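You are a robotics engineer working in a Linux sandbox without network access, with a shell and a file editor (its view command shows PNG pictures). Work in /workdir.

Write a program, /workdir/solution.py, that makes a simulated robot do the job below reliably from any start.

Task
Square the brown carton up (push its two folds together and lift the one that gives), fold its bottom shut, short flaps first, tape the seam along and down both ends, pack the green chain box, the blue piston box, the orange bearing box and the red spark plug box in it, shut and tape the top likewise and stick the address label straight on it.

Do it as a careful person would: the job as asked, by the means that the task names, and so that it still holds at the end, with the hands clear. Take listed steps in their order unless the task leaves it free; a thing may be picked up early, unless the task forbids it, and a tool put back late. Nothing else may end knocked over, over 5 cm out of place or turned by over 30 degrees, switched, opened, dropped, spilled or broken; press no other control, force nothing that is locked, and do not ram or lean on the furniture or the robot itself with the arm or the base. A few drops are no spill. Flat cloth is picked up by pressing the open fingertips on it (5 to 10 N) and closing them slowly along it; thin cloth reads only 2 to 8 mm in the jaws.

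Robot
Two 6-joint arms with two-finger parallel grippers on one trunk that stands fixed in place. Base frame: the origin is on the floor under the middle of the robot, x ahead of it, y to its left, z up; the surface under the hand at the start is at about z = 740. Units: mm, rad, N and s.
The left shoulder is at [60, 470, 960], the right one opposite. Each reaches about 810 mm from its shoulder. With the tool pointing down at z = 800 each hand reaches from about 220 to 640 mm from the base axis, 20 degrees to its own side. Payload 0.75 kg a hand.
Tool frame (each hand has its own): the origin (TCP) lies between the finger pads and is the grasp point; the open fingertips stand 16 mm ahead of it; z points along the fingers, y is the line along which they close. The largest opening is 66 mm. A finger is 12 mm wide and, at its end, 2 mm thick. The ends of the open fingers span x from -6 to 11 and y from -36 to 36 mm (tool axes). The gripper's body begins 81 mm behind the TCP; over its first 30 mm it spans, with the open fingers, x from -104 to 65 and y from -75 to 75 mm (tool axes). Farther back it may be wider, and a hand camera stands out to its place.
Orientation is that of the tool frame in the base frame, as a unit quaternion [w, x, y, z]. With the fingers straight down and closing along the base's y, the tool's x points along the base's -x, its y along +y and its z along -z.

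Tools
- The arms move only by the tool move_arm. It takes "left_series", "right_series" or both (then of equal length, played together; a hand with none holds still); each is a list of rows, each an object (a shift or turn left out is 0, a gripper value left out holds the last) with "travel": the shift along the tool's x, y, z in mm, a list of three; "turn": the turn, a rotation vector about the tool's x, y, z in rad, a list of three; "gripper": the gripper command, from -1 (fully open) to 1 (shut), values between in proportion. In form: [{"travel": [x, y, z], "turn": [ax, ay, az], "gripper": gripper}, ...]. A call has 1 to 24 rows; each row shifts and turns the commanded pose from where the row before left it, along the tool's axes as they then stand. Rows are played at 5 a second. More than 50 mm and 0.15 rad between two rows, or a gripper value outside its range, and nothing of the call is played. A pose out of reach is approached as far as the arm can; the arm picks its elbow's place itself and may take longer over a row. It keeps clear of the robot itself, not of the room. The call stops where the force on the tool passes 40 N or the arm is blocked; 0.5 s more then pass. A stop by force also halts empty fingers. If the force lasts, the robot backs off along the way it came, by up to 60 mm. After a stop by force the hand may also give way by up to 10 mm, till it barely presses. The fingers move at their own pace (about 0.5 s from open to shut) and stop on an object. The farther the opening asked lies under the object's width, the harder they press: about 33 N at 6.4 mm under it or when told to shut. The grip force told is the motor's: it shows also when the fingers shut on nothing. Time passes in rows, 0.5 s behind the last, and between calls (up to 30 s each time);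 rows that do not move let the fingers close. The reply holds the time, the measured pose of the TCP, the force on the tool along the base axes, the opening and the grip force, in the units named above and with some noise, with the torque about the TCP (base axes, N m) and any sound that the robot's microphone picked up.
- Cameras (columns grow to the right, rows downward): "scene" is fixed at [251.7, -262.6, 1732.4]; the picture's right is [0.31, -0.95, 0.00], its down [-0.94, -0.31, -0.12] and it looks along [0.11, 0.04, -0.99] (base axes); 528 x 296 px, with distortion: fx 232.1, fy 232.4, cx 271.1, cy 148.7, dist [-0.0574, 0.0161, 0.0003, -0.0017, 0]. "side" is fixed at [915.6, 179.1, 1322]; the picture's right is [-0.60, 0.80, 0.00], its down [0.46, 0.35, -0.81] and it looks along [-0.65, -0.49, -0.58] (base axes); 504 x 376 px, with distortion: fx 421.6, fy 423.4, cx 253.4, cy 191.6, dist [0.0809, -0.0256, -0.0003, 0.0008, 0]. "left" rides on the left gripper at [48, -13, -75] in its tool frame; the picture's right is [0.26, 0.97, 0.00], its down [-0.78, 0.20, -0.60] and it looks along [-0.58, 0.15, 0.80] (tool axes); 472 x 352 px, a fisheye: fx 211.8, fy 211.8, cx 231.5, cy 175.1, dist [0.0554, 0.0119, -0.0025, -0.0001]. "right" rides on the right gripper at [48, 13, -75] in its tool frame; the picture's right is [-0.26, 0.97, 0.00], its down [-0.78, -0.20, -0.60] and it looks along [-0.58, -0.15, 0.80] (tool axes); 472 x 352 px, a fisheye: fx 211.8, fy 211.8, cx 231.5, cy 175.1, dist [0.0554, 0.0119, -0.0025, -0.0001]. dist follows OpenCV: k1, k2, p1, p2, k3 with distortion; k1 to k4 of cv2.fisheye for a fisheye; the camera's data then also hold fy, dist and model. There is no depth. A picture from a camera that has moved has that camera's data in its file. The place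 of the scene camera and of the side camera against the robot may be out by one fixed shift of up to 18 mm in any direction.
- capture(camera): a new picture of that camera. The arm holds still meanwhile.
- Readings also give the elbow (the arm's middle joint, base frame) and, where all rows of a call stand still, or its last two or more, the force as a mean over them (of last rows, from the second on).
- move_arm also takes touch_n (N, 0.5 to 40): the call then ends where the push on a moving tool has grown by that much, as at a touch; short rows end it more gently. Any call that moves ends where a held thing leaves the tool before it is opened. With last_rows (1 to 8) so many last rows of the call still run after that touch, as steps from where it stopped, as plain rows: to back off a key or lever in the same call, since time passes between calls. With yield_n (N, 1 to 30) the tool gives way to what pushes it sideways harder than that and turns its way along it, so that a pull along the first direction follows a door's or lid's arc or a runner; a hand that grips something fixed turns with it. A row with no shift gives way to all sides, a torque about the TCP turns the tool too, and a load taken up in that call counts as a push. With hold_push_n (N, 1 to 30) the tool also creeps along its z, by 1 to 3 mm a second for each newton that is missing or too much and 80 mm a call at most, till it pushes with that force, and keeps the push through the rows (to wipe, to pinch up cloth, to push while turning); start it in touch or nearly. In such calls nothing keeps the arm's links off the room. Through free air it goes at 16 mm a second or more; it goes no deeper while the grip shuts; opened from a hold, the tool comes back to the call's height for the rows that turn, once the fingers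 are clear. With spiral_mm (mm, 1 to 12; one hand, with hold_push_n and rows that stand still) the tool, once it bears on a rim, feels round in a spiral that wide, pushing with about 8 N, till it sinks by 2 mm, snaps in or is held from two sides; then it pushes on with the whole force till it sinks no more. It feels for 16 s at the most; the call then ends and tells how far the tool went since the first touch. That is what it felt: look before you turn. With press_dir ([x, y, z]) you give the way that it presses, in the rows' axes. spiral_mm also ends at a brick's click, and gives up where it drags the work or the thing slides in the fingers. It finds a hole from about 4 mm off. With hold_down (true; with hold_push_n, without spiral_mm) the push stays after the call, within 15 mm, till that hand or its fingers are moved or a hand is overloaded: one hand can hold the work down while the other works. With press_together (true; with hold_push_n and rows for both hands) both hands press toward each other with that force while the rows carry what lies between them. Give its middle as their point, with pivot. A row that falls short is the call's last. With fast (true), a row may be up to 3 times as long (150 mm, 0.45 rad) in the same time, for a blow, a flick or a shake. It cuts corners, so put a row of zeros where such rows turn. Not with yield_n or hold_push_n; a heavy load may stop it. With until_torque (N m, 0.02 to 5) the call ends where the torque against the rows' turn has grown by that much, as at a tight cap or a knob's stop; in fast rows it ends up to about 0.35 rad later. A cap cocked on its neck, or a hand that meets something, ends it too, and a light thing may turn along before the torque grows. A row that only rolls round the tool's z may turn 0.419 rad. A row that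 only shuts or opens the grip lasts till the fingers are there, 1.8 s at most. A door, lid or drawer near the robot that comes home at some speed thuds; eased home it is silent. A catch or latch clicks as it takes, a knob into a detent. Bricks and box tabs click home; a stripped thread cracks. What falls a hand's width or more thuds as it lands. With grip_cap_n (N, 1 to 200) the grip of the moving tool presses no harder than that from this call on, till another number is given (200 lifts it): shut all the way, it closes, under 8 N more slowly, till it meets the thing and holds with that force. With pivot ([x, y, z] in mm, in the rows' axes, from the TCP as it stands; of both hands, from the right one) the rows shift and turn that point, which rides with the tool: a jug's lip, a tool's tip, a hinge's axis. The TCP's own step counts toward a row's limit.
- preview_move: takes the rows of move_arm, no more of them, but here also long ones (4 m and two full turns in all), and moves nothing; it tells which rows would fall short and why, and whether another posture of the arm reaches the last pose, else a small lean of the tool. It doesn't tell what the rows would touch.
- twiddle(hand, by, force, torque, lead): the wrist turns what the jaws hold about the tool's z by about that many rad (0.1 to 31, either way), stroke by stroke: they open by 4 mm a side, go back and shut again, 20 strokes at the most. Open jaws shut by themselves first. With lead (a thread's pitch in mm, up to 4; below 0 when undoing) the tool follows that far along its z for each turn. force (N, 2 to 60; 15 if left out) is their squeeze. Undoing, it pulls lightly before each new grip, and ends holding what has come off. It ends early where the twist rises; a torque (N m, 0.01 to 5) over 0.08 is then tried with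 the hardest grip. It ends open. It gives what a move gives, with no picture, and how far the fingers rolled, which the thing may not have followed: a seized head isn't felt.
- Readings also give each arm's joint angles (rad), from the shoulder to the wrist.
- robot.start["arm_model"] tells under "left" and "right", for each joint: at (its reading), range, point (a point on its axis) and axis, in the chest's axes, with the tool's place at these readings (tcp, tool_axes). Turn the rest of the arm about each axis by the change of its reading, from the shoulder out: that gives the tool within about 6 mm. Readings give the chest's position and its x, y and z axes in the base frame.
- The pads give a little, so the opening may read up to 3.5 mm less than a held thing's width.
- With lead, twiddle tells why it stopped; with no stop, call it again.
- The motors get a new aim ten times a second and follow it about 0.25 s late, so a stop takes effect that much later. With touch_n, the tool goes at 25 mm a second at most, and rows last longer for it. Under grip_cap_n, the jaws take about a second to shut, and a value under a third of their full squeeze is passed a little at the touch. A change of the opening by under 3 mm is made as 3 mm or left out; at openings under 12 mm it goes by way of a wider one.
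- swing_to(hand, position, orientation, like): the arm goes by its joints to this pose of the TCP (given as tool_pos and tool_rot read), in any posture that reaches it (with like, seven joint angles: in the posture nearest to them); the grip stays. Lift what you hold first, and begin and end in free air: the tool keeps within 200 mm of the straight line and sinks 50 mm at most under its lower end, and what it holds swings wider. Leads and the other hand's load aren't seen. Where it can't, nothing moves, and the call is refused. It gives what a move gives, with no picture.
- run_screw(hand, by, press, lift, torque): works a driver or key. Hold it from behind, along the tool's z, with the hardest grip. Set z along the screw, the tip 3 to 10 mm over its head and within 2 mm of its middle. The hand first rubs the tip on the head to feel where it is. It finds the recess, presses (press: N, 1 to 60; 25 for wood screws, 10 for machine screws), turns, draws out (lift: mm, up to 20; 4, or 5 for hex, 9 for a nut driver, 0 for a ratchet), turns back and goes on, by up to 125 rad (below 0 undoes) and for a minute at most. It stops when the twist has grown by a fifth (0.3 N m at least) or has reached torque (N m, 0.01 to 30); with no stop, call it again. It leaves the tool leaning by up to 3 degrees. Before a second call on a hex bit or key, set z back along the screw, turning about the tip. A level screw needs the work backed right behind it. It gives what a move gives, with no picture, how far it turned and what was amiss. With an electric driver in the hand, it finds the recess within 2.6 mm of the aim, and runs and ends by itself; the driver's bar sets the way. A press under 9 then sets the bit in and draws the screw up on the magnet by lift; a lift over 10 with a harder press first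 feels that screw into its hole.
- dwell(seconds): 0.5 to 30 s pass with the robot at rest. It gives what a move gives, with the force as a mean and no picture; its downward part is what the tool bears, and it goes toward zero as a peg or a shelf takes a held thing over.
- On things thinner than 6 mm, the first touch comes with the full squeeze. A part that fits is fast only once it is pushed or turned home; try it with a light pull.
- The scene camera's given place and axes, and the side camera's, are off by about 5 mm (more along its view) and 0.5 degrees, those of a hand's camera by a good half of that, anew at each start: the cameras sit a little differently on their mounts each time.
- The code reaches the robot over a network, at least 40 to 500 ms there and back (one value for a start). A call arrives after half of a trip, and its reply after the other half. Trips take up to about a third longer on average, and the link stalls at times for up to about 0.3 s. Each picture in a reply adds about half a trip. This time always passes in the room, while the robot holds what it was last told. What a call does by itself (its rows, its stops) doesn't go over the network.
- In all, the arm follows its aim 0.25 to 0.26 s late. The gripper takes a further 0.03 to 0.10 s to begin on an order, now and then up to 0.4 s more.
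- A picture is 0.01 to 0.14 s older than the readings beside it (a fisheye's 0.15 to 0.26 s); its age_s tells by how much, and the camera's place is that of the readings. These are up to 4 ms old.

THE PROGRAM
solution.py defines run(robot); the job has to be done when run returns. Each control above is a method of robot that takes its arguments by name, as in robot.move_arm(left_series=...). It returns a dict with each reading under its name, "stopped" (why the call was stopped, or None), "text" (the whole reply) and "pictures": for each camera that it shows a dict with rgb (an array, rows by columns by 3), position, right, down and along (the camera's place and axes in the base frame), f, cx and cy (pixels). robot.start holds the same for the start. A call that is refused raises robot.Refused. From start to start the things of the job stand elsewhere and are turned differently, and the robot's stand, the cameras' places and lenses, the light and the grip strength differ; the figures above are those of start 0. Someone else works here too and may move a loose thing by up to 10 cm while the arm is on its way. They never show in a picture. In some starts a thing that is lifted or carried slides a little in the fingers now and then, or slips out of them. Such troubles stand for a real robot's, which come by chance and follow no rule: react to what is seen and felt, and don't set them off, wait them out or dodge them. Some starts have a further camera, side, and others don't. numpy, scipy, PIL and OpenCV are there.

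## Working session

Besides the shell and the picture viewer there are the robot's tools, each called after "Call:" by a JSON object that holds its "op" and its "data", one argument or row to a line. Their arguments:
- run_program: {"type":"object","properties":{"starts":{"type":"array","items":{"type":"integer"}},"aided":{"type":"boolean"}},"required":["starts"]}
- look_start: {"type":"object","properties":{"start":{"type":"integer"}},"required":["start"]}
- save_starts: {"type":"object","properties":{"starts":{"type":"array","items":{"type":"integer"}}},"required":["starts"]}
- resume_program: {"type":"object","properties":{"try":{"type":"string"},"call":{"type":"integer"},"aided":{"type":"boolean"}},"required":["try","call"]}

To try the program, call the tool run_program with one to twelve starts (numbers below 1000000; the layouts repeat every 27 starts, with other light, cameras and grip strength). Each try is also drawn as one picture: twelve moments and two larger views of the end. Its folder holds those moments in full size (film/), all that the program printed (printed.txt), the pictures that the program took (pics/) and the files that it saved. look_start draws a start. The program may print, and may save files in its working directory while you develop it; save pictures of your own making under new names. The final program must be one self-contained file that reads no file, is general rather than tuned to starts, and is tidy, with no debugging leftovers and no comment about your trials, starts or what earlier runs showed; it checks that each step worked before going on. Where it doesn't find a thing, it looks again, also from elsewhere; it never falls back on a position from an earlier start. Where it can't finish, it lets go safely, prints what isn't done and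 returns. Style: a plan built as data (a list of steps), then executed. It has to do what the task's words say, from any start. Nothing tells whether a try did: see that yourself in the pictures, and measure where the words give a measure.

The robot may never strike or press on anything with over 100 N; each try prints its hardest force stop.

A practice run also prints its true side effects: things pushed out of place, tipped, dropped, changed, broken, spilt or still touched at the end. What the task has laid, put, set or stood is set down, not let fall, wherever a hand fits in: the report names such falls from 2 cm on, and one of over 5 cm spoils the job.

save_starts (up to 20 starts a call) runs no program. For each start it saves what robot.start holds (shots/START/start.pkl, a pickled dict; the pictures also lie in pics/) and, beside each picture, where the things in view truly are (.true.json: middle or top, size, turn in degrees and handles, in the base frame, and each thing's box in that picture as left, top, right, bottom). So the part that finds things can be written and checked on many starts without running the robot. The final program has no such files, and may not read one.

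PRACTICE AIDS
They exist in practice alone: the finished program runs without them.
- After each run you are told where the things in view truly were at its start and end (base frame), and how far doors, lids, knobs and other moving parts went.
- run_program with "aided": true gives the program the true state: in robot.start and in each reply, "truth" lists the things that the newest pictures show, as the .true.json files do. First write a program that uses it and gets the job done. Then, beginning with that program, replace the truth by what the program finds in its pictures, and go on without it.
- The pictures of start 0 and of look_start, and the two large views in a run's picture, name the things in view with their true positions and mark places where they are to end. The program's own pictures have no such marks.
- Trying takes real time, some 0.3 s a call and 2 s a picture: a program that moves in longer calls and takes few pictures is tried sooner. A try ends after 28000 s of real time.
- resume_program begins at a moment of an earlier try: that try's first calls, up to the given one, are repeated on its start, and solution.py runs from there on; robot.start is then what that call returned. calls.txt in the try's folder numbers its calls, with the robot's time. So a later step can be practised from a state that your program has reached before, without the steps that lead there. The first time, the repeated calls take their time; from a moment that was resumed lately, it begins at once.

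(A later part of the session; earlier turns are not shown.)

```bash
cd /workdir; ls runs/093_start206 runs/093_start206/film; ls runs/093_start206/pics | wc -l; sed -n '/^def take_gun/,/^def turn_over/p' dev/src/7_steps.py
```

```text
runs/093_start206:
calls.txt
film
film.png
pics
printed.txt
solution.py

runs/093_start206/film:
00_0s.png
01_69s.png
02_113s.png
03_162s.png
04_243s.png
05_353s.png
06_496s.png
07_687s.png
08_942s.png
09_1108s.png
10_1301s.png
11_1495s.png
268
def take_gun(bench):
    """Lifts the gun in a light grip, so that it swings nose down until its handle rests on the palm."""
    arm, gun = bench.right, bench.gun

    def room(grasp):
        return ease(arm, [back(gun.pose @ grasp, distance) for distance in (280, 130, 0)], FIXTURES, OPEN)
    grasps = [GUN_GRASP @ pose(R=rz(twist)) for twist in (0, -4, 4, -8, 8, -12, 12)]
    grasp = approach(bench, arm, gun, lambda: best(grasps, room, 7, "take the tape gun"), 130)
    T = gun.pose @ grasp
    bench.move({arm: [back(T, 50), T]}, step=14)
    bench.grip({arm: 0}, grip_cap_n=12)
    require(17 < arm.width < 26, "the hand did not get the tape gun")
    bench.gun_place = gun.pose if bench.gun_place is None else bench.gun_place
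    held = inverse(GUN_HANGING)
    bench.held[arm] = gun
    arm.load = Load(filling(gun.solids(held)), 3.5, apply(held, (20, -5, 29)), apply(held, ROLLER))
    bench.slide({arm: 280 * Z}, step=15, settle=3)
    bench.grip({arm: 0}, grip_cap_n=200)
    require(17 < arm.width < 26, "the tape gun slipped out of the hand")


def rolling(arm, carton, rows):
    """The aims of the hand that holds the gun, for rows of the roller's course."""
    aims = []
    for x, z, slope, along, upward in rows:
        R = axes(carton.across, x=-Z * cos(slope) - carton.along * sin(slope)) @ GUN_HANGING[:3, :3]
        T = pose(carton.point(x, 0, z) - R @ arm.load.nose, R)
        cramped = max(0, 5 - gaps(moved(T, PALM), [STAND]).min())
        aims.append(Aim(shift(T, cramped * Z), along * carton.along + upward * Z))
    return aims


def roll_pressing(bench, track, leg):
    """Rolls a leg of the seam. If the hand sinks, the roller sits higher than was thought, and goes again lower."""
    arm = bench.right
    for rows in (leg[-1:], leg, leg, leg):
        bench.move({arm: rolling(arm, track, rows)}, step=8)
        if arm.miss[2] > -7.5:
            return
        arm.load = arm.load._replace(nose=arm.load.nose - (arm.miss[2] + 3) * arm.at[2, :3])
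    raise Trouble("the roller does not come to press on the seam")


def seam_in(view, carton):
    """The shut carton, shifted and turned onto the seam that a view from its end shows, bare or under tape."""
    poses = [carton.pose @ pose(y * Y, rz(turn)) for y, turn in product(np.arange(-16, 17), np.arange(-9, 9.5, 0.5))]

    def along(kind, y):
        line = [(x, y, carton.rim + 6) for x in range(-70, 96, 5)]
        return sample(view.looks(kind), view.project(np.array([apply(T, line) for T in poses]))).mean(1)
    band = along("orange", -21) + along("orange", 21) - along("orange", -27) - along("orange", 27)
    return replace(carton, pose=poses[(along("crack", 0) + band / 2).argmax()])


def steer(bench):
    """The left hand's camera sees the seam and the roller: returns the track that brings the one over the other."""
    view, arm = bench.rig.look(bench.left), bench.right
    if apply(inverse(bench.carton.pose) @ arm.at, arm.load.nose)[0] < -75:
        bench.carton = seam_in(view, bench.carton)
    carton = bench.carton
    x, y, z = apply(inverse(carton.pose) @ arm.at, arm.load.nose)
    sides = np.arange(-70, 71)
    grid = apply(carton.pose, [[(x, side, z + rise) for side in sides] for rise in range(-4, 24, 2)])
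    band = np.r_[-np.ones(12), np.ones(47), -np.ones(12)] / 47
    scores = np.convolve(sample(view.looks("orange"), view.project(grid)).mean(0), band, "same")
    print('      steer x%.0f z%.0f model %.0f seen %.0f k%.2f seam'%(x,z-carton.rim,y,sides[scores.argmax()],scores.max()),carton.pose[:2,3].round(1),round(bearing(carton.along),1))
    require(scores.max() > 0.25, "the tape gun's roller is not to be seen")
    return replace(carton, pose=shift(carton.pose, (y - sides[scores.argmax()]) * carton.across))


def roll_down(bench, track):
    """Rolls round the near corner and down that end; again lower and aside if the tape is not heard to unreel."""
    arm, sounds = bench.right, bench.rig.sounds
    askew = np.degrees(apply(inverse(bench.carton.pose), track.pose[:3, 3])[1] / norm(arm.load.nose))
    for side, drop in ((0, 0), (0, 10), (10, 6), (-10, 6)):
        course = replace(track, pose=track.pose @ about((105, 0, 0), rz(SKEW - askew)) @ pose((0, side, -drop)))
        for leg in NEAR_END if drop else NEAR_CORNER + NEAR_END:
            sounds.clear()
            bench.move({arm: rolling(arm, course, leg)}, step=8)
        if "rip" in sounds:
            break
    for leg in CUTTING:
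        bench.move({arm: rolling(arm, course, leg)}, step=12)


def tape_seam(bench):
    """Runs the tape up the far end, along the seam and down the near end, while the left hand holds the carton."""
    left, right = bench.arms
    carton, sounds = bench.carton, bench.rig.sounds

    def on_seam(x, z, force=0):
        return Aim(tip(carton.point(x, 0, z), leaning(carton.along, 42), x=carton.along), -force * Z)

    def aside(toward):
        return [Aim(tip(carton.point(-30, y, z), leaning(toward, 50), x=-toward), -force * Z)
                for y, z, force in ((-80, 50, 0), (-50, 30, 0), (-50, 6, 0), (-50, 6, 18))]
    pressing = best([aside(rz(swing) @ -carton.across) for swing in (25, 32, 39, 46, 53)],
                    lambda way: ease(left, way, FIXTURES), what="hold the carton")
    bench.travel({left: on_seam(70, 90)}, OPEN)
    bench.move({left: [on_seam(70, 50), on_seam(70, 25, 10)]}, step=10, settle=0)
    bench.move({left: on_seam(70, 8, 18)}, {left: 50}, step=6)
    require(left.miss[2] < 12, "the long flaps did not go down")
    bench.carton = carton = carton.folded(90, 90)
    bench.travel({right: rolling(right, carton, HOVER)})
    bench.move({right: rolling(right, steer(bench), HOVER)})
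    track = steer(bench)
    sounds.clear()
    for leg in FAR_END:
        bench.move({right: rolling(right, track, leg)}, step=8)
    require("rip" in sounds, "the tape did not take on the far end")
    bench.move({right: rolling(right, track, FAR_CORNER)}, step=8)
    track = steer(bench)
    for i in range(len(SEAM)):
        roll_pressing(bench, track, SEAM[:i + 1][-2:])
        track = steer(bench)
    bench.move({left: on_seam(85, 35)}, step=10, settle=0)
    bench.slide({left: 20 * carton.along - 120 * carton.across}, grips={left: 0}, step=25, settle=0)
    bench.travel({left: pressing[0]}, 0)
    bench.move({left: pressing[1:]})
    roll_down(bench, track)
    bench.move({left: pressing[0]}, step=15, settle=0)
    bench.rest(left)


def return_gun(bench):
    arm, gun, home = bench.right, bench.gun, bench.gun_place

    def lowering(place):
        """The gun's nose meets the table first, and then its handle comes down."""
        return [shift(place @ about((140, 0, 0), ry(35 * (1 - k))) @ between(GUN_HANGING, GUN_GRASP, k),
                      3 * k * Z - 6 * place[:3, 0]) for k in np.linspace(0, 1, 5)]
    if arm not in bench.held:
        take_gun(bench)
    places = [home @ pose(R=rz(twist)) for twist in (0, -4, 4, -8, 8, -12, 12)]
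    place = best(places, lambda T: ease(arm, lowering(T), FIXTURES, load=Load()), 7, "put the tape gun down")
    way = lowering(place)
    bench.travel({arm: shift(way[0], 110 * Z)})
    bench.move({arm: way[0]}, step=15)
    arm.load = arm.load._replace(weight=0)
    bench.move({arm: way[1:]})
    release(bench, arm, OPEN)
    gun.pose = place
    bench.slide({arm: 130 * Z}, step=22)
    bench.confirm(gun, [bench.rig.look(arm)])
    far, turn = apart(home, gun.pose)
    require(far < 32 and turn < 0.4, "the tape gun does not lie where it was")


def inspect_tape(bench):
    """Looks at the carton from both ends, and makes sure that the tape runs along the seam and down the ends."""
    carton = bench.carton
    views = [view for arm, end in ((bench.right, -1), (bench.left, 1))
             for view in bench.observe(carton.point(end * 100, 0, 0), [arm], 150, bearing(end * carton.along))]
    bench.carton = carton = likeliest(views, [carton]).carton
    parts = {"the far end": ([(-104, z) for z in range(-28, -5, 3)], views[:1]),
             "the seam": ([(x, 6) for x in range(-92, 93, 4)], views),
             "the near end": ([(104, z) for z in range(-28, -5, 3)], views[1:])}
    tape_cover(views, carton)
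    for name, (course, seeing) in parts.items():
        grid = np.array([[carton.point(x, y, z) for y in range(-16, 17, 2)] for x, z in course])
        cover = np.max([sample(view.looks("orange"), view.project(grid)).mean(1) for view in seeing], 0)
        require(np.sum(cover < 0.3) < 2, "tape is missing on " + name)


# ---------------------------------------------------------------- steps: turning over, packing and labelling

def turn_over(bench):
```

View /workdir/runs/093_start208/film.png

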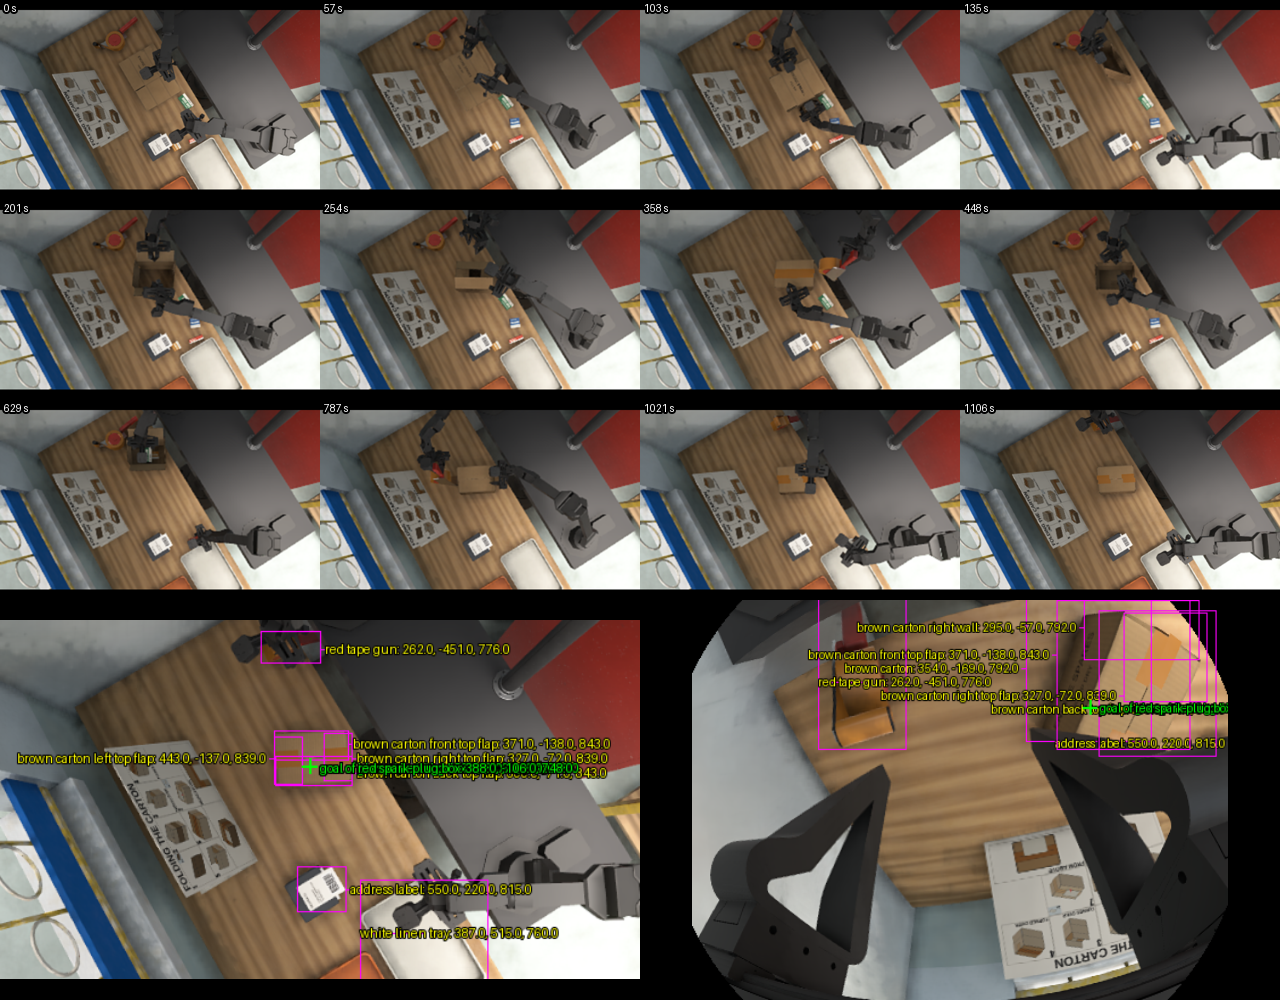

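```bash
cd /workdir && head -c 1500 runs/093_start208/calls.txt; echo; wc runs/093_start208/calls.txt; awk '$0 ~ / (7[6-9][0-9]|8[0-9][0-9]|9[0-4][0-9])\.[0-9] s/' runs/093_start208/calls.txt | cut -c1-200 | head -5; ls runs/093_start208/pics | tail -5
```

```text
1 3.0 s move_arm
2 3.8 s swing_to
3 4.7 s swing_to
4 4.8 s capture
5 5.0 s capture
6 8.3 s move_arm
7 8.4 s capture
8 8.6 s capture
9 12.9 s move_arm
10 13.0 s capture
11 13.2 s capture
12 15.7 s move_arm
13 15.8 s capture
14 16.0 s capture
15 19.5 s move_arm
16 19.7 s capture
17 19.9 s capture
18 24.0 s move_arm
19 24.1 s capture
20 24.2 s capture
21 57.1 s move_arm
22 57.2 s capture
23 57.4 s capture
24 68.1 s move_arm
25 68.9 s move_arm
26 70.7 s move_arm
27 72.9 s move_arm
28 74.0 s move_arm
29 75.9 s move_arm
30 79.3 s move_arm
31 79.5 s capture
32 79.7 s capture
33 88.0 s move_arm
34 89.8 s move_arm
35 91.2 s move_arm
36 92.2 s move_arm
37 94.1 s move_arm
38 98.5 s move_arm
39 102.5 s move_arm
40 105.5 s move_arm
41 107.0 s move_arm
42 110.4 s move_arm
43 110.5 s capture
44 110.7 s capture
45 119.4 s move_arm
46 120.2 s move_arm
47 123.8 s move_arm
48 125.2 s move_arm
49 127.5 s move_arm
50 131.1 s move_arm
51 132.7 s move_arm
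52 133.9 s move_arm
53 135.1 s move_arm
54 136.6 s move_arm
55 140.0 s move_arm
56 140.1 s capture
57 140.3 s capture
58 147.4 s move_arm
59 148.8 s move_arm
60 150.7 s move_arm
61 151.9 s move_arm
62 157.3 s move_arm
63 158.1 s move_arm
64 162.2 s move_arm
65 163.8 s move_arm
66 165.2 s move_arm
67 168.1 s move_arm
68 168.2 s capture
69 168.4 s capture
70 175.8 s move_arm
71 177.6 s move_arm
72 178.8 s move_arm
73 182.4 s move_arm
74 183.6 s move_arm
75 185.0 s move_arm
76 188.3 s move_arm
77 188.4 s capture
78 188.6 s capture
79 193.9 s move_arm
  490  1960 10060 runs/093_start208/calls.txt
315 764.9 s move_arm
316 765.9 s move_arm
317 769.1 s move_arm
318 771.2 s move_arm
319 772.6 s move_arm
531_right.png
538_right.json
538_right.png
539_left.json
539_left.png
```

View /workdir/runs/093_start206/film.png

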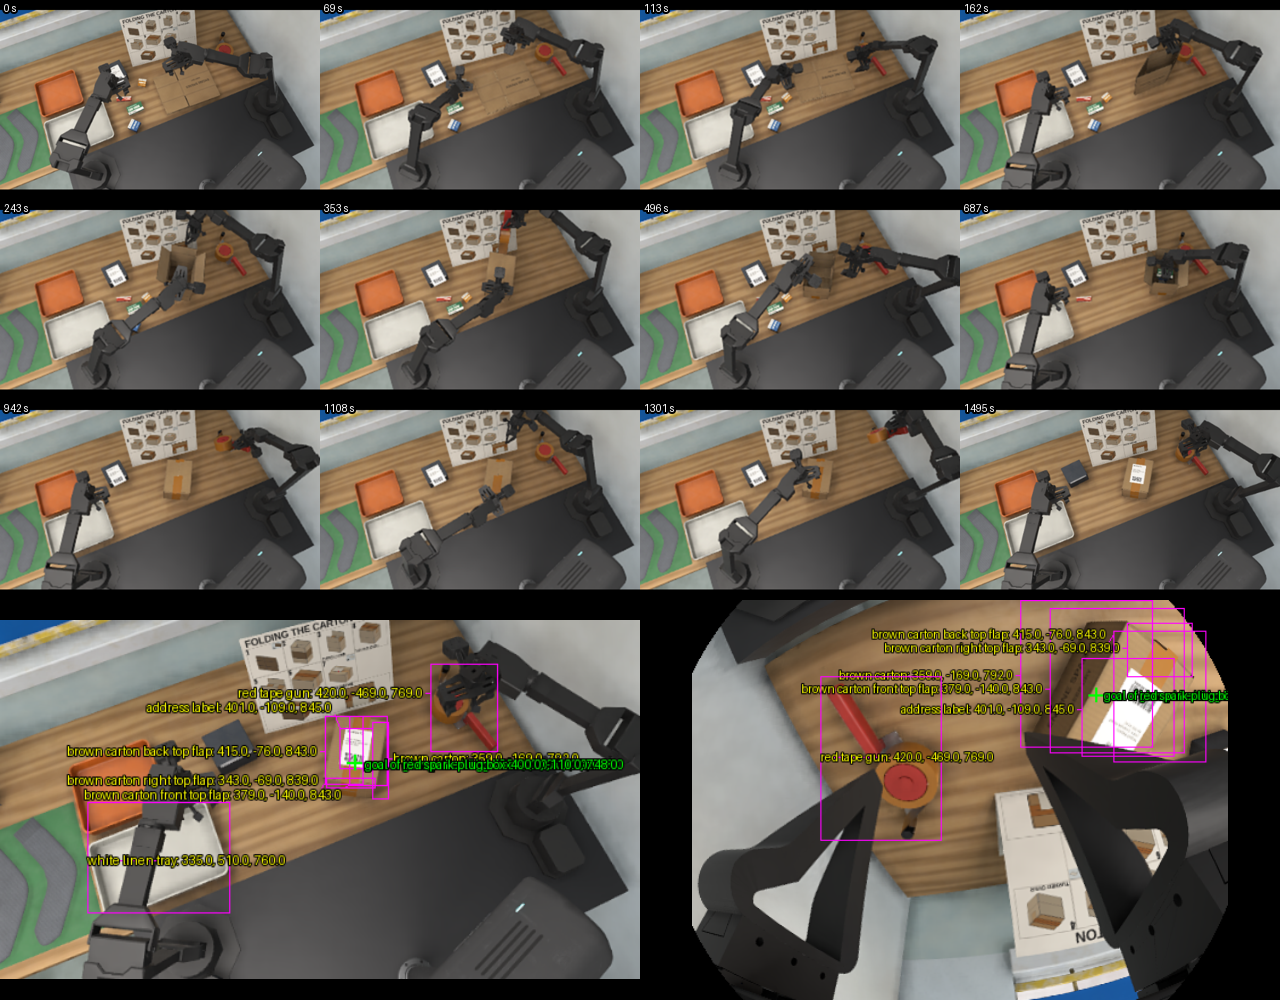

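```bash
cd /workdir && sed -n '312,400p' runs/093_start208/calls.txt | awk '{printf "%s:%s:%s ", $1,$2,substr($4,1,1)}'; echo; ls runs/093_start208/pics/*.png | xargs -n1 basename | tail -75 | tr '\n' ' '; sed -n '/^HOVER/,/^def take_gun/p' dev/src/7_steps.py; sed -n 496,506p dev/src/7_steps.py; cat runs/093_start208/pics/539_left.json
```

```text
312:753.3:c 313:756.6:m 314:759.9:m 315:764.9:m 316:765.9:m 317:769.1:m 318:771.2:m 319:772.6:m 320:778.0:m 321:781.3:m 322:781.4:c 323:782.8:m 324:782.9:c 325:786.8:m 326:788.6:m 327:791.2:m 328:791.3:c 329:792.9:m 330:793.0:c 331:795.7:m 332:795.8:c 333:798.1:m 334:798.2:c 335:800.3:m 336:800.4:c 337:802.1:m 338:803.9:m 339:809.5:m 340:810.5:m 341:813.6:m 342:818.6:m 343:824.0:m 344:825.6:m 345:827.5:m 346:829.1:m 347:830.7:m 348:834.5:m 349:837.8:m 350:839.4:m 351:843.6:m 352:849.0:m 353:853.8:m 354:856.3:m 355:859.5:m 356:861.7:m 357:863.8:m 358:863.9:c 359:867.7:m 360:867.8:c 361:871.5:m 362:871.6:c 363:873.4:m 364:874.4:m 365:876.2:m 366:878.0:m 367:882.9:m 368:886.2:m 369:886.3:c 370:886.5:c 371:893.4:m 372:894.6:m 373:894.8:c 374:898.0:m 375:901.5:m 376:905.4:m 377:906.4:m 378:907.2:m 379:908.4:m 380:910.2:m 381:912.0:m 382:917.5:m 383:918.7:m 384:919.5:s 385:922.8:m 386:922.9:c 387:923.1:c 388:930.2:m 389:931.5:m 390:931.6:c 391:935.4:m 392:935.5:c 393:939.6:m 394:939.8:c 395:945.7:m 396:947.3:m 397:947.5:c 398:947.6:c 399:951.0:m 400:951.1:c 
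316_right.png 321_right.png 329_right.png 330_left.png 341_right.png 342_left.png 348_right.png 349_left.png 355_right.png 365_left.png 367_left.png 372_left.png 374_left.png 376_left.png 378_left.png 380_left.png 403_right.png 405_right.png 407_left.png 415_right.png 416_left.png 419_right.png 433_right.png 434_left.png 437_right.png 439_right.png 441_right.png 444_left.png 445_right.png 447_left.png 448_right.png 450_left.png 451_right.png 453_left.png 454_right.png 456_left.png 457_right.png 459_left.png 460_right.png 468_right.png 469_left.png 472_right.png 474_right.png 476_right.png 479_left.png 480_right.png 482_left.png 483_right.png 485_left.png 486_right.png 488_left.png 489_right.png 492_left.png 493_right.png 495_left.png 496_right.png 503_right.png 504_left.png 507_right.png 509_right.png 511_right.png 514_left.png 515_right.png 517_left.png 518_right.png 520_left.png 521_right.png 524_left.png 525_right.png 527_left.png 528_right.png 530_left.png 531_right.png 538_right.png 539_left.png HOVER = [(-128, 28, -12, 0, 0)]
FAR_END = [[(-135, -33, -12, 0, 0), (-116, -33, -12, 0, 0), (-96, -29, -12, 6, 1)], [(-96, 8, -12, 6, 2)]]
FAR_CORNER = [(-100, 24, -12, 4, 2), (-106, 40, -12, 0, 1), (-96, 40, -10, 0, 0)]
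SEAM = [(-96, 19, -10, 0, -7), (-58, 18, -3, 2, -7), (-18, 18, 0, 2, -7), (25, 18, 0, 2, -7)]
NEAR_CORNER = [[(55, 18, 10, 1, -7), (86, 18, 25, 0, -7)], [(86, 17, 50, 0, -7), (86, 16, 72, 0, -8)],
               [(110, 16, 74, 0, -7)]]
NEAR_END = [[(128, 12, 76, 0, 0), (128, 2, 76, 0, 0)], [(118, 1, 76, 0, 0), (106, 2, 76, -5, 0)],
            [(105, -12, 76, -6, 0), (105, -29, 74, -6, 0)]]
CUTTING = [[(110, -30, 55, -5, 0), (116, -32, 35, -4, 0), (130, -32, 25, 0, 0)],
           [(170, -20, 25, 0, 0), (185, 70, 20, 0, 0)]]
SKEW = -3.5  # the roller meets the near end with its edge on the holding hand's side, so as not to turn the carton


def take_gun(bench):
FAR_CORNER = [(-100, 24, -12, 4, 2), (-106, 40, -12, 0, 1), (-96, 40, -10, 0, 0)]
SEAM = [(-96, 19, -10, 0, -7), (-58, 18, -3, 2, -7), (-18, 18, 0, 2, -7), (25, 18, 0, 2, -7)]
NEAR_CORNER = [[(55, 18, 10, 1, -7), (86, 18, 25, 0, -7)], [(86, 17, 50, 0, -7), (86, 16, 72, 0, -8)],
               [(110, 16, 74, 0, -7)]]
NEAR_END = [[(128, 12, 76, 0, 0), (128, 2, 76, 0, 0)], [(118, 1, 76, 0, 0), (106, 2, 76, -5, 0)],
            [(105, -12, 76, -6, 0), (105, -29, 74, -6, 0)]]
CUTTING = [[(110, -30, 55, -5, 0), (116, -32, 35, -4, 0), (130, -32, 25, 0, 0)],
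           [(170, -20, 25, 0, 0), (185, 70, 20, 0, 0)]]
SKEW = -3.5  # the roller meets the near end with its edge on the holding hand's side, so as not to turn the carton


{"position": [255.5, 8.8, 1084.4], "right": [0.0035, 0.9209, -0.3896], "down": [0.6259, 0.3018, 0.7192], "along": [0.7799, -0.2464, -0.5754], "f": 211.8, "cx": 231.5, "cy": 175.1, "fy": 211.8, "dist": [0.0554, 0.0119, -0.0025, -0.0001], "model": "fisheye", "age_s": 0.241}
```

```bash
cd /workdir && cat > /tmp/sheet.py <<'E'
import sys,cv2,numpy as np
run,out=sys.argv[1],sys.argv[2]
ims=[]
for n in sys.argv[3:]:
    im=cv2.imread(f'/workdir/runs/{run}/pics/{n}.png'); cv2.putText(im,n,(5,20),0,0.6,(0,255,255),2); ims.append(im)
while len(ims)%3: ims.append(np.zeros_like(ims[0]))
cv2.imwrite(out,np.vstack([np.hstack(ims[i:i+3]) for i in range(0,len(ims),3)]))
E
python /tmp/sheet.py 093_start208 /tmp/a.png 367_left 372_left 374_left 376_left 378_left 380_left 405_right 407_left 419_right
```

```text
(no output)
```

View /tmp/a.png

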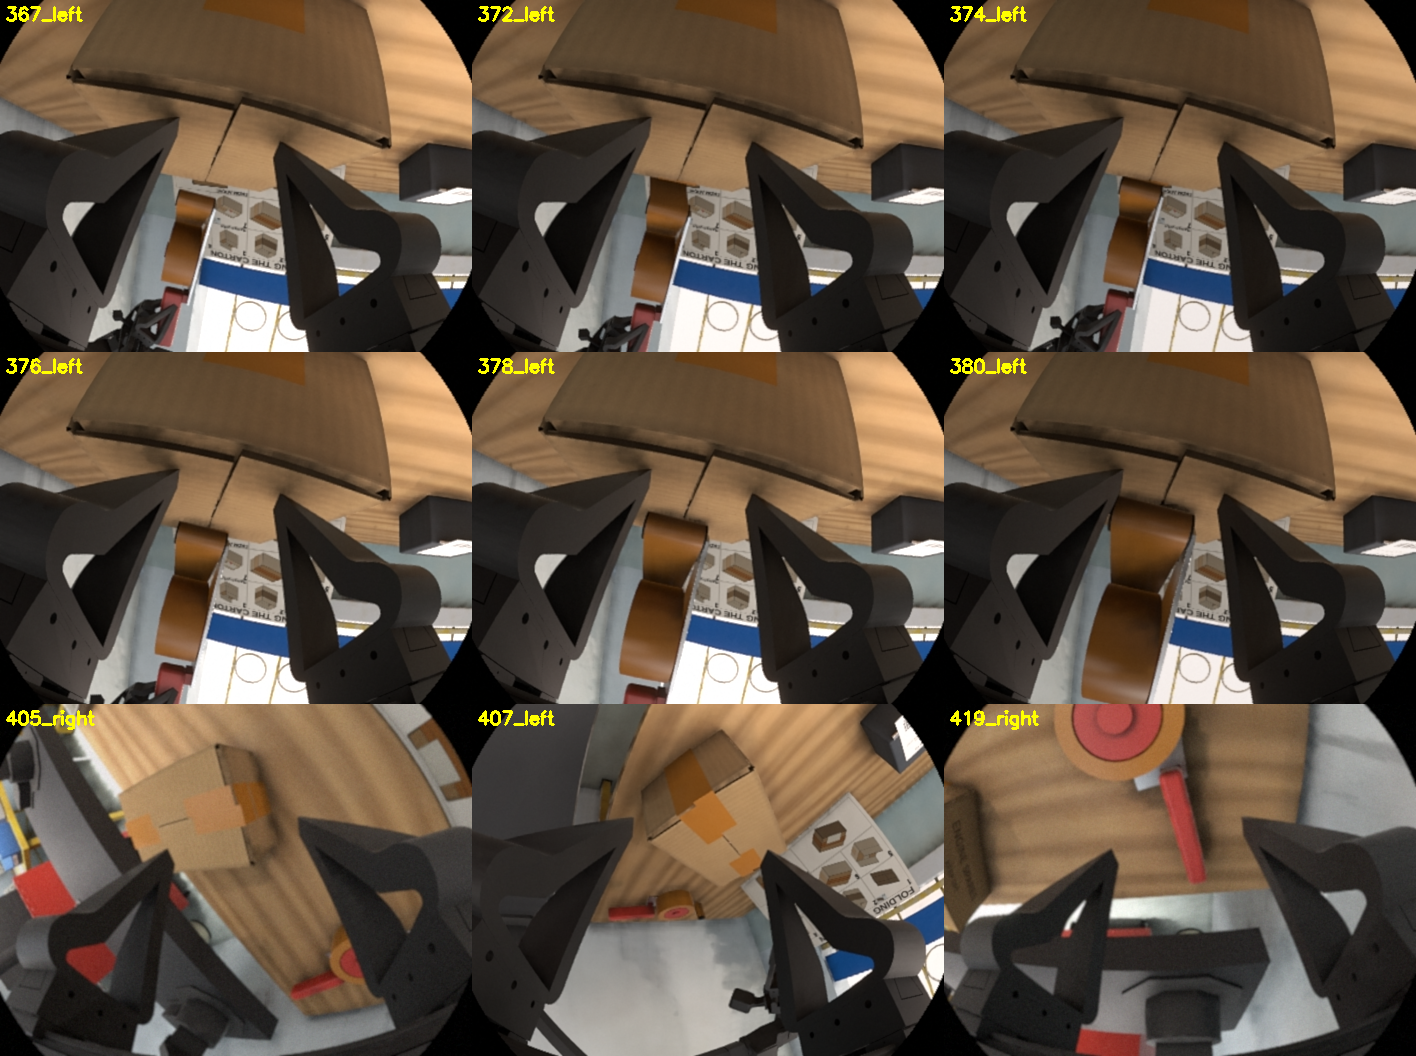

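```bash
cd /workdir && for f in runs/091_*/log.txt; do echo "$f" | cut -d/ -f2 | tr '\n' ' '; for side in bottom top; do sed -n "/^== tape the $side seam/,/^== put the tape/p" $f | grep -E "^#.* R .*p\[.* -7\]" | head -6 | sed -E 's/^#[0-9]+ [0-9]+s.* R \[[^]]*\] e\[ *(-?[0-9]+) +(-?[0-9]+) +(-?[0-9]+)\].* f([0-9]+)(.*)/\3\/\4\5/' | cut -c1-14 | sed 's/heard: //; s/rip/r/' | tr '\n' ' '; echo -n " | "; done; echo; done; sed -n "/^== tape the top seam/,/^== put the tape/p" runs/091_start140/log.txt | cut -c1-150 | head -40
```

```text
091_start135 -3/18 r -2/15 r -1/12 r -1/12 r -1/10 r -5/14 r  | 2/6 3/13 ri 4/11 ri 4/11 ri 3/11 ri -2/17 r  | 
091_start137 2/16 3/14 ri 4/14 ri 5/13 ri 5/9 r 0/19 ri  | -8/3 -3/9 ri -3/13 r -3/14 r -2/12 r 0/9 r  | 
091_start138 2/16 ri 4/14 ri 4/12 ri 5/13 ri 6/8 r -3/15 r  | -3/9 -2/11 r -1/11 r 0/9 r 2/9 r -1/15 r  | 
091_start140 1/18 ri 2/14 ri 2/14 ri 2/13 ri 3/11 ri -4/17 r  | 0/16 ri 1/13 ri 2/13 ri 2/13 ri 3/11 ri -7/14  | 
091_start143 1/15 ri 1/16 ri 1/4 r 2/13 ri 1/9 r -8/13 r  | -10/4 -4/15 -2/13 r -3/14 r -4/13 r -3/6 ri  | 
091_start144 0/19 2/16 ri 3/16 ri 2/13 ri 2/10 ri -4/17 r  | -1/15 r 1/10 ri 2/13 ri 2/12 ri 2/9 r -5/15 r  | 
091_start146 0/16 ri 1/7 r 2/13 ri 1/12 ri 1/10 ri -7/16 r  | -1/15 1/11 ri 2/12 ri 2/11 ri 2/9 r -2/16 r  | 
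091_start147 -3/18 -3/15 r -2/14 r -2/13 r -1/11 r -8/16 r  | -5/4 -6/15 r -6/14 r -6/12 r -5/11 r -8/14  | 
091_start148 0/19 ri 1/14 ri 1/14 ri 0/14 ri 0/10 ri -8/13 r  | -10/4 -4/16 -3/15 r -4/14 r -3/12 r -3/11 r  | 
091_start149 -4/18 -2/14 r -1/13 r -2/13 r -1/11 r -9/17 r  | -14/18 -4/14 -2/13 r -3/12 r -2/13 r -3/10 r  | 
091_start150  |  | 
091_start151 0/19 2/14 ri 2/13 ri 3/13 ri 3/8 r -1/16 r  | 1/9 3/13 ri 3/12 ri 3/12 ri 4/10 ri -3/16 r  | 
== tape the top seam (23 min)
#396 875s L [330 -66 931] e[1 1 1] w66.0 f5
#397 878s L [328 -67 862] e[-1 -1 -3] p[  0   0 -10] w65.6 f12
#398 879s L [327 -68 853] e[-2 -1  5] p[  0   0 -18] w50.0 f31
#399 885s R [ 507 -440 1039] e[-6  0 -1] w21.6 f8
#400 890s R [ 563 -227 1049] e[-5  1 -1] w21.6 f18
#401 892s R [ 563 -191 1052] e[-4  0  0] w21.6 f20
      steer x-126 z28 model 4 seen -5 k0.70 seam [ 390.  -100.3] 149.6
#403 894s R [ 558 -194 1045] e[-5  2 -7] w21.6 f22
      steer x-123 z22 model 12 seen 1 k0.74 seam [ 390.  -100.3] 149.6
#405 898s R [ 534 -181  995] e[-1  1  0] p[-5  3  1] w23.2 f22 heard: rip
#406 900s R [ 534 -182 1030] e[-1  0 -2] p[-5  3  2] w23.2 f14 heard: rip
#407 902s R [ 527 -177 1061] e[-2  2 -5] w21.6 f19
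      steer x-93 z35 model 11 seen 1 k0.77 seam [ 389.5 -101.1] 149.6
#409 904s R [ 528 -176 1045] e[-1  2  0] p[ 0  0 -7] w21.6 f16 heard: rip
      steer x-94 z19 model 8 seen 2 k0.77 seam [ 389.5 -101.1] 149.6
#411 907s R [ 473 -139 1052] e[-5  5  1] p[-2  1 -7] w21.6 f13 heard: rip
      steer x-49 z19 model 3 seen -3 k0.77 seam [ 389.5 -101.1] 149.6
#413 910s R [ 428 -113 1054] e[-7  6  2] p[-2  1 -7] w21.6 f13 heard: rip, rip
      steer x-8 z20 model 4 seen -2 k0.76 seam [ 389.5 -101.1] 149.6
#415 912s R [ 390  -91 1054] e[-7  6  2] p[-2  1 -7] w21.6 f13 heard: rip
      steer x36 z20 model 3 seen -2 k0.70 seam [ 389.5 -101.1] 149.6
#417 914s L [317 -60 870] e[ 1 -1 -5] w50.4 f14
#418 916s L [360  52 874] e[ 1 -2 -1] w0.0 f11
#419 922s L [456 -50 897] e[ 0 -2  3] w0.0 f16
#420 923s L [456 -50 893] e[ 0 -2  3] w0.0 f15
#421 926s L [443 -78 851] e[ 3 -4  4] p[  0   0 -18] w0.0 f21
#422 931s R [ 275  -18 1050] e[0 2 3] p[ 0  0 -7] w21.6 f11 heard: rip, rip, rip
#423 936s R [175  51 942] e[-1  1 -3] p[ 0  0 -8] w22.0 f14
#424 938s R [149  68 931] e[-6  3 -7] p[ 0  0 -7] w21.6 f14
#425 940s R [135  82 917] e[-3  5 -1] w21.6 f17
#426 942s R [148  69 912] e[-8  5 -6] p[ 4 -3  0] w22.0 f24 heard: rip
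#427 943s R [152  65 894] e[-6  3  0] p[ 5 -3  0] w22.0 f10 heard: rip
#428 947s R [234   9 994] e[-5  4 -3] w22.4 f15 heard: snap, rip, snap
#429 951s R [ 202   31 1099] e[-6  4 -4] w22.4 f11
#430 952s L [455 -51 886] e[ 0 -3 -4] w0.0 f18
#431 957s L [ 320  329 1024] e[ 0 -1  0] w65.6 f8
   T#432 pic112 BT:90 BW:92 FT:90 LT:90 RT:90 RW:87 | carton [360, -167, 792] y150.0 t90 | inside [396, -106, 748] y150.0 tNone | gun [228, -1, 1052] 
   -> resume at 433
== put the tape gun back after the top (27 min)
```

```bash
cd /workdir && ls runs/093_start206/pics/*.png | xargs -n1 basename | tail -78 | tr '\n' ' '; echo; sed -n '312,580p' runs/093_start206/calls.txt | awk '{printf "%s:%d:%s ", $1,$2,substr($4,1,1)}' | cut -c1-1500; nproc
```

```text
256_right.png 262_right.png 264_left.png 275_right.png 282_right.png 287_right.png 289_left.png 300_right.png 306_right.png 312_right.png 314_left.png 324_right.png 331_right.png 336_right.png 342_right.png 343_left.png 353_right.png 354_left.png 361_right.png 362_left.png 367_right.png 378_left.png 380_left.png 384_left.png 386_left.png 388_left.png 390_left.png 393_left.png 417_right.png 419_right.png 421_left.png 428_right.png 429_left.png 432_right.png 443_left.png 445_left.png 449_left.png 451_left.png 453_left.png 455_left.png 457_left.png 480_right.png 482_right.png 485_left.png 492_right.png 493_left.png 496_right.png 506_left.png 508_left.png 513_left.png 515_left.png 517_left.png 520_left.png 522_left.png 545_right.png 547_right.png 549_left.png 556_right.png 557_left.png 560_right.png 571_left.png 573_left.png 577_left.png 579_left.png 582_left.png 584_left.png 586_left.png 609_right.png 611_right.png 613_left.png 615_right.png 616_left.png 618_left.png 620_left.png 627_left.png 629_left.png 645_right.png 646_left.png 
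312:792:m 313:797:m 314:800:m 315:803:m 316:804:c 317:804:c 318:812:m 319:818:m 320:823:m 321:826:m 322:827:c 323:830:m 324:834:m 325:840:m 326:841:m 327:844:m 328:846:m 329:848:m 330:854:m 331:857:m 332:857:c 333:859:m 334:859:c 335:863:m 336:865:m 337:868:m 338:868:c 339:870:m 340:870:c 341:873:m 342:874:c 343:876:m 344:876:c 345:879:m 346:882:m 347:882:c 348:885:m 349:886:m 350:892:m 351:893:m 352:896:m 353:901:m 354:907:m 355:909:m 356:911:m 357:912:m 358:914:m 359:918:m 360:921:m 361:923:m 362:927:m 363:933:m 364:939:m 365:941:m 366:945:m 367:946:m 368:948:m 369:949:c 370:952:m 371:953:c 372:957:m 373:957:c 374:959:m 375:960:m 376:962:m 377:964:m 378:969:m 379:972:m 380:973:c 381:973:c 382:981:m 383:982:m 384:982:c 385:986:m 386:990:m 387:995:m 388:996:m 389:999:m 390:1001:m 391:1003:m 392:1008:m 393:1012:m 394:1012:c 395:1013:m 396:1014:c 397:1018:m 398:1020:m 399:1023:m 400:1023:c 401:1025:m 402:1025:c 403:1028:m 404:1028:c 405:1031:m 406:1031:c 407:1033:m 408:1033:c 409:1035:m 410:1037:m 411:1043:m 412:1044:m 413:1047:m 414:1052:m 415:1058:m 416:1060:m 417:1062:m 418:1063:m 419:1065:m 420:1069:m 421:1072:m 422:1074:m 423:1079:m 424:1084:m 425:1090:m 426:1092:m 427:1096:m 428:1097:m 429:1099:m 430:1100:c 431:1103:m 432:1104:c 433:1108:m 434:1108:c 435:1110:m 436:1111:m 437:1113:m 438:1115:m 439:1120:m 440:1124:m 441:1124:c 442:1124:c 443:1132:m 444:1133:m 445:1133:c 446:1137:m 447:1141:m 448:1146:m 449:1147:m 450:1150:m 451:1152:m 452:1154:m 453:1159:m 454:1163:m 455:1
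2
```

```bash
cd /workdir && sed -n '20,110p' runs/093_start203/calls.txt | awk '{printf "%s:%.1f:%s ", $1,$2,substr($4,1,1)}'; echo; ls runs/093_start203/film; ls runs/093_start203/pics/*.png | xargs -n1 basename | head -50 | tr '\n' ' '; sed -n '173,204p' dev/src/7_steps.py
```

```text
20:23.7:c 21:55.8:m 22:55.9:c 23:58.1:m 24:59.9:m 25:61.1:m 26:62.9:m 27:66.9:m 28:68.7:m 29:70.0:m 30:71.3:m 31:77.2:m 32:77.3:c 33:78.9:m 34:80.8:m 35:82.5:m 36:84.3:m 37:86.4:m 38:88.2:m 39:89.4:m 40:90.8:m 41:93.9:m 42:94.0:c 43:94.1:c 44:100.6:m 45:102.4:m 46:105.6:m 47:106.7:m 48:108.5:m 49:111.7:m 50:111.8:c 51:112.0:c 52:118.1:m 53:120.0:m 54:121.1:m 55:121.9:m 56:122.9:m 57:124.7:m 58:126.5:m 59:131.3:m 60:132.2:s 61:133.0:s 62:136.3:m 63:136.4:c 64:136.5:c 65:145.4:m 66:146.2:m 67:148.0:m 68:149.2:m 69:150.0:m 70:151.0:m 71:152.8:m 72:154.7:m 73:159.3:m 74:160.1:s 75:160.9:s 76:164.2:m 77:164.3:c 78:164.5:c 79:173.6:m 80:174.4:m 81:176.2:m 82:177.4:m 83:178.2:m 84:179.2:m 85:181.0:m 86:182.8:m 87:187.4:m 88:188.3:s 89:189.1:s 90:192.4:m 91:192.5:c 92:192.6:c 93:201.8:m 94:202.6:m 95:204.5:m 96:205.9:m 97:206.9:m 98:207.9:m 99:209.7:m 100:214.1:m 101:218.1:m 102:221.2:m 103:222.6:m 104:227.5:m 105:227.6:c 106:227.7:c 107:236.2:m 108:237.6:m 109:241.2:m 110:242.6:m 
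00_0s.png
01_56s.png
02_94s.png
03_125s.png
04_183s.png
05_227s.png
06_319s.png
07_401s.png
08_551s.png
09_686s.png
10_903s.png
11_995s.png
000_left.png 000_right.png 000_scene.png 000_side.png 004_left.png 005_right.png 008_left.png 009_right.png 011_left.png 012_right.png 015_left.png 016_right.png 018_left.png 019_right.png 022_left.png 023_right.png 026_left.png 039_left.png 052_right.png 053_left.png 062_right.png 063_left.png 078_right.png 079_left.png 095_right.png 096_left.png 111_right.png 113_left.png 129_right.png 130_left.png 144_right.png 145_left.png 158_right.png 159_left.png 168_right.png 169_left.png 175_right.png 176_left.png 187_right.png 188_left.png 195_right.png 196_left.png 198_right.png 209_left.png 211_left.png 215_left.png 217_left.png 219_left.png 221_left.png 223_left.png def at_fold(flat, side, x, z, tilt, force=0, down=0):
    """Open fingertips against a fold of the flat carton; side is 1 for the fold that gives and -1 for the other."""
    outward = side * flat[:3, 0]
    T = tip(apply(flat, (x, 0, z)), leaning(outward, tilt), x=outward)
    return Aim(shift(T, 4 * T[:3, 0]), -force * outward - down * Z)


def beside(flat, z, down=0):
    """Both hands a little way off the folds."""
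    return [at_fold(flat, side, 70 + side * 182, z, 20, down=down) for side in (-1, 1)]


def squeezing(flat, sinks=(0, 0), push=19):
    """The legs of both hands' ways: to the folds, push, lift the one that gives, swing it up, and let it back."""
    def leg(z, tilt, x, height, force):
        return (at_fold(flat, -1, -100, z + sinks[0], tilt, force, force / 8),
                at_fold(flat, 1, x, height + sinks[1], 20, force))

    def arc(angle, tilt, force):
        return leg(2 + tilt / 12, tilt, 100 + 140 * cos(angle), 140 * sin(angle) - 4, force)
    return [[leg(3, 20, 240, 8, 0)], [leg(3, 20, 240, 8, push)],
            [leg(3, 20, 240, 21, push), leg(3, 20, 237, 40, push), arc(22, 20, 0.93 * push), arc(30, 20, 15),
             arc(40, 20, 12)],
            [arc(50, 32, 7), arc(60, 45, 5), arc(75, 45, 5), arc(90, 45, 5)],
            [leg(6, 45, 150, 135, 0), leg(6, 45, 190, 135, 0)]]


def hooking(flat, shear=39, steeper=0):
    """The right hand's way under the upper bottom flap of the lying carton, and on up with it."""
    def hand(y, z, slope):
        T = pose((140 * cos(shear) + 5, y, z), axes(Y * cos(slope) - Z * sin(slope), x=X))
        return flat @ Txargs: basename: terminated by signal 13
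```

View /workdir/runs/093_start203/film.png

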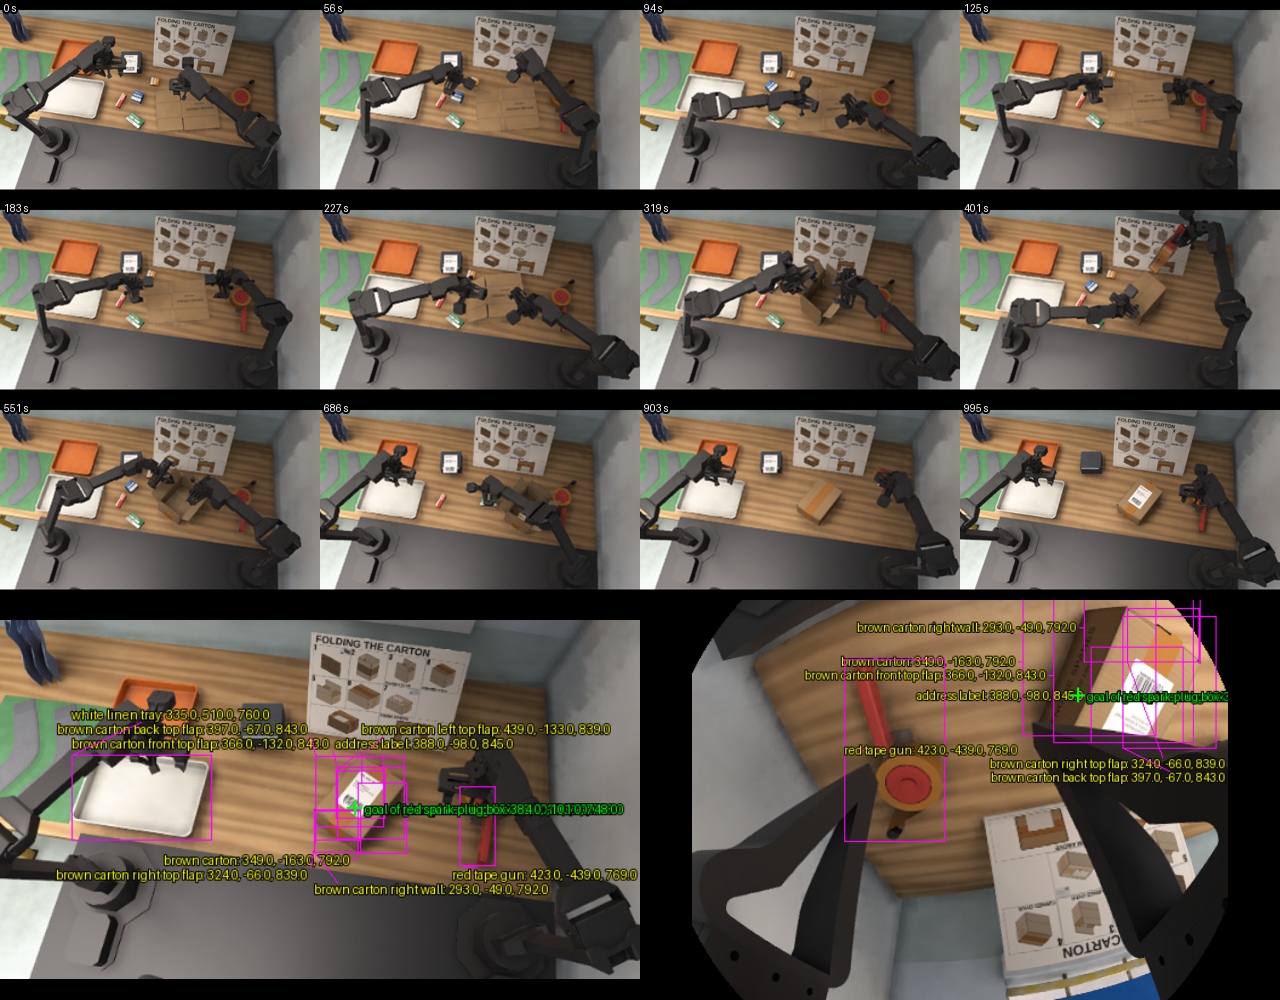

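```bash
cd /workdir && for f in runs/091_*/log.txt runs/086_*/log.txt; do echo -n "$(echo $f | cut -d/ -f2) "; sed -n "/^== square the carton/,/^== stand it/p" $f | grep -E "^#" | sed -n '2,9p' | sed -E 's/^#[0-9]+ [0-9]+s L \[([^]]*)\] e\[ *(-?[0-9]+) +(-?[0-9]+) +(-?[0-9]+)\]( p\[[^]]*\])? w[0-9.]+ f([0-9]+).*/\4\/\6\5/' | sed -E 's/ p\[ *(-?[0-9]+) +(-?[0-9]+).*/(\2)/' | tr '\n' ' '; sed -n "/^== square the carton/,/^== stand it/p" $f | grep -E "^#" | sed -n '3p' | cut -d'[' -f2 | cut -d']' -f1; done
```

```text
091_start135 5/25(0) 3/17 2/17 2/15 1/24(-18) 1/14(-11) 4/3(-5) 4/2 382 -53 744
091_start137 2/27(0) 1/19 1/25(-18) 0/20(-12) 3/11(-5) 3/8 -5/16 -5/6 450  15 740
091_start138 5/25(0) 2/21 2/14 3/21(-19) 0/17(-12) 4/11(-5) 4/7 -8/14 452 -10 744
091_start140 9/38(0) 2/16 2/14 1/9(-19) 0/13(-12) 4/11(-5) 4/3 -2/12 363 -40 748
091_start143 2/16(0) 2/11 2/33(-19) 1/11(-12) 4/10(-5) 3/11 -5/13 -6/5 452  24 740
091_start144 -1/14(0) 3/22 2/19 1/25(-19) 1/22(-12) 6/13(-5) 6/13 -6/15 432  -2 740
091_start146 3/33(0) 2/23 1/21 1/17(-19) 0/28(-12) 3/7(-5) 3/2 -5/15 429 -40 742
091_start147 0/13(0) 2/24 2/25(-17) 1/14(-12) 5/12(-5) 5/16 -5/18 -4/7 470 -10 740
091_start148 8/33(0) 3/17 3/17 3/22(-18) 2/17(-12) 5/1(-5) 6/4 -3/14 352 -70 748
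091_start149 4/24(0) 1/16 1/25(-19) 1/12(-12) 3/15(-5) 2/7 -2/11 0/8 374  84 743
091_start150 -1/24(0) 2/21 2/21 2/29(-19) 2/9(-12) 5/13(-5) 5/7 -4/13 430 -12 739
091_start151 5/28(0) 2/23 2/21 1/21(-18) 1/28(-12) 5/9(-5) 4/5 -6/16 454   2 744
086_start104 2/22(0) 2/19 2/18 1/18 2/23(-18) 0/3 1/10 4/7 448  14 741
086_start112 0/26(0) 3/24 2/21 3/31(-18) 9/2(-12) 4/5(-5) 4/4 -3/10 365 -24 740
086_start115 3/26(0) 1/15 1/22(-19) 0/14(-12) 2/17(-5) 1/9 -2/10 2/5 365  96 742
086_start118 5/28(0) 2/17 1/17 1/15 1/21(-19) 7/9(-12) 3/8(-5) 3/7 360 -81 744
086_start125 6/25(0) 2/12 2/11 1/17(-19) 3/3(-12) 4/6(-5) 4/5 -2/11 395  57 744
086_start128 3/21(0) 2/17 2/15 2/17 1/16(-19) 1/7(-12) 5/5(-5) 4/5 430 -49 742
086_start129 5/25(0) 2/20 2/16 2/16 2/11(-19) 1/15(-12) 3/5(-5) 4/8  367 -103  744
086_start130 7/23(0) 1/21 2/20 2/20 1/17 1/11(-19) 4/11(-12) 3/12(-5) 464 -10 745
086_start132 0/21(0) 1/13 1/15 2/25(-19) 1/11(-12) 4/13(-5) 4/5 -2/11 367  27 739
086_start134 5/24(0) 2/13 2/14 1/20(-19) 4/5(-12) 4/7(-5) 4/9 -5/13 437  52 744
```

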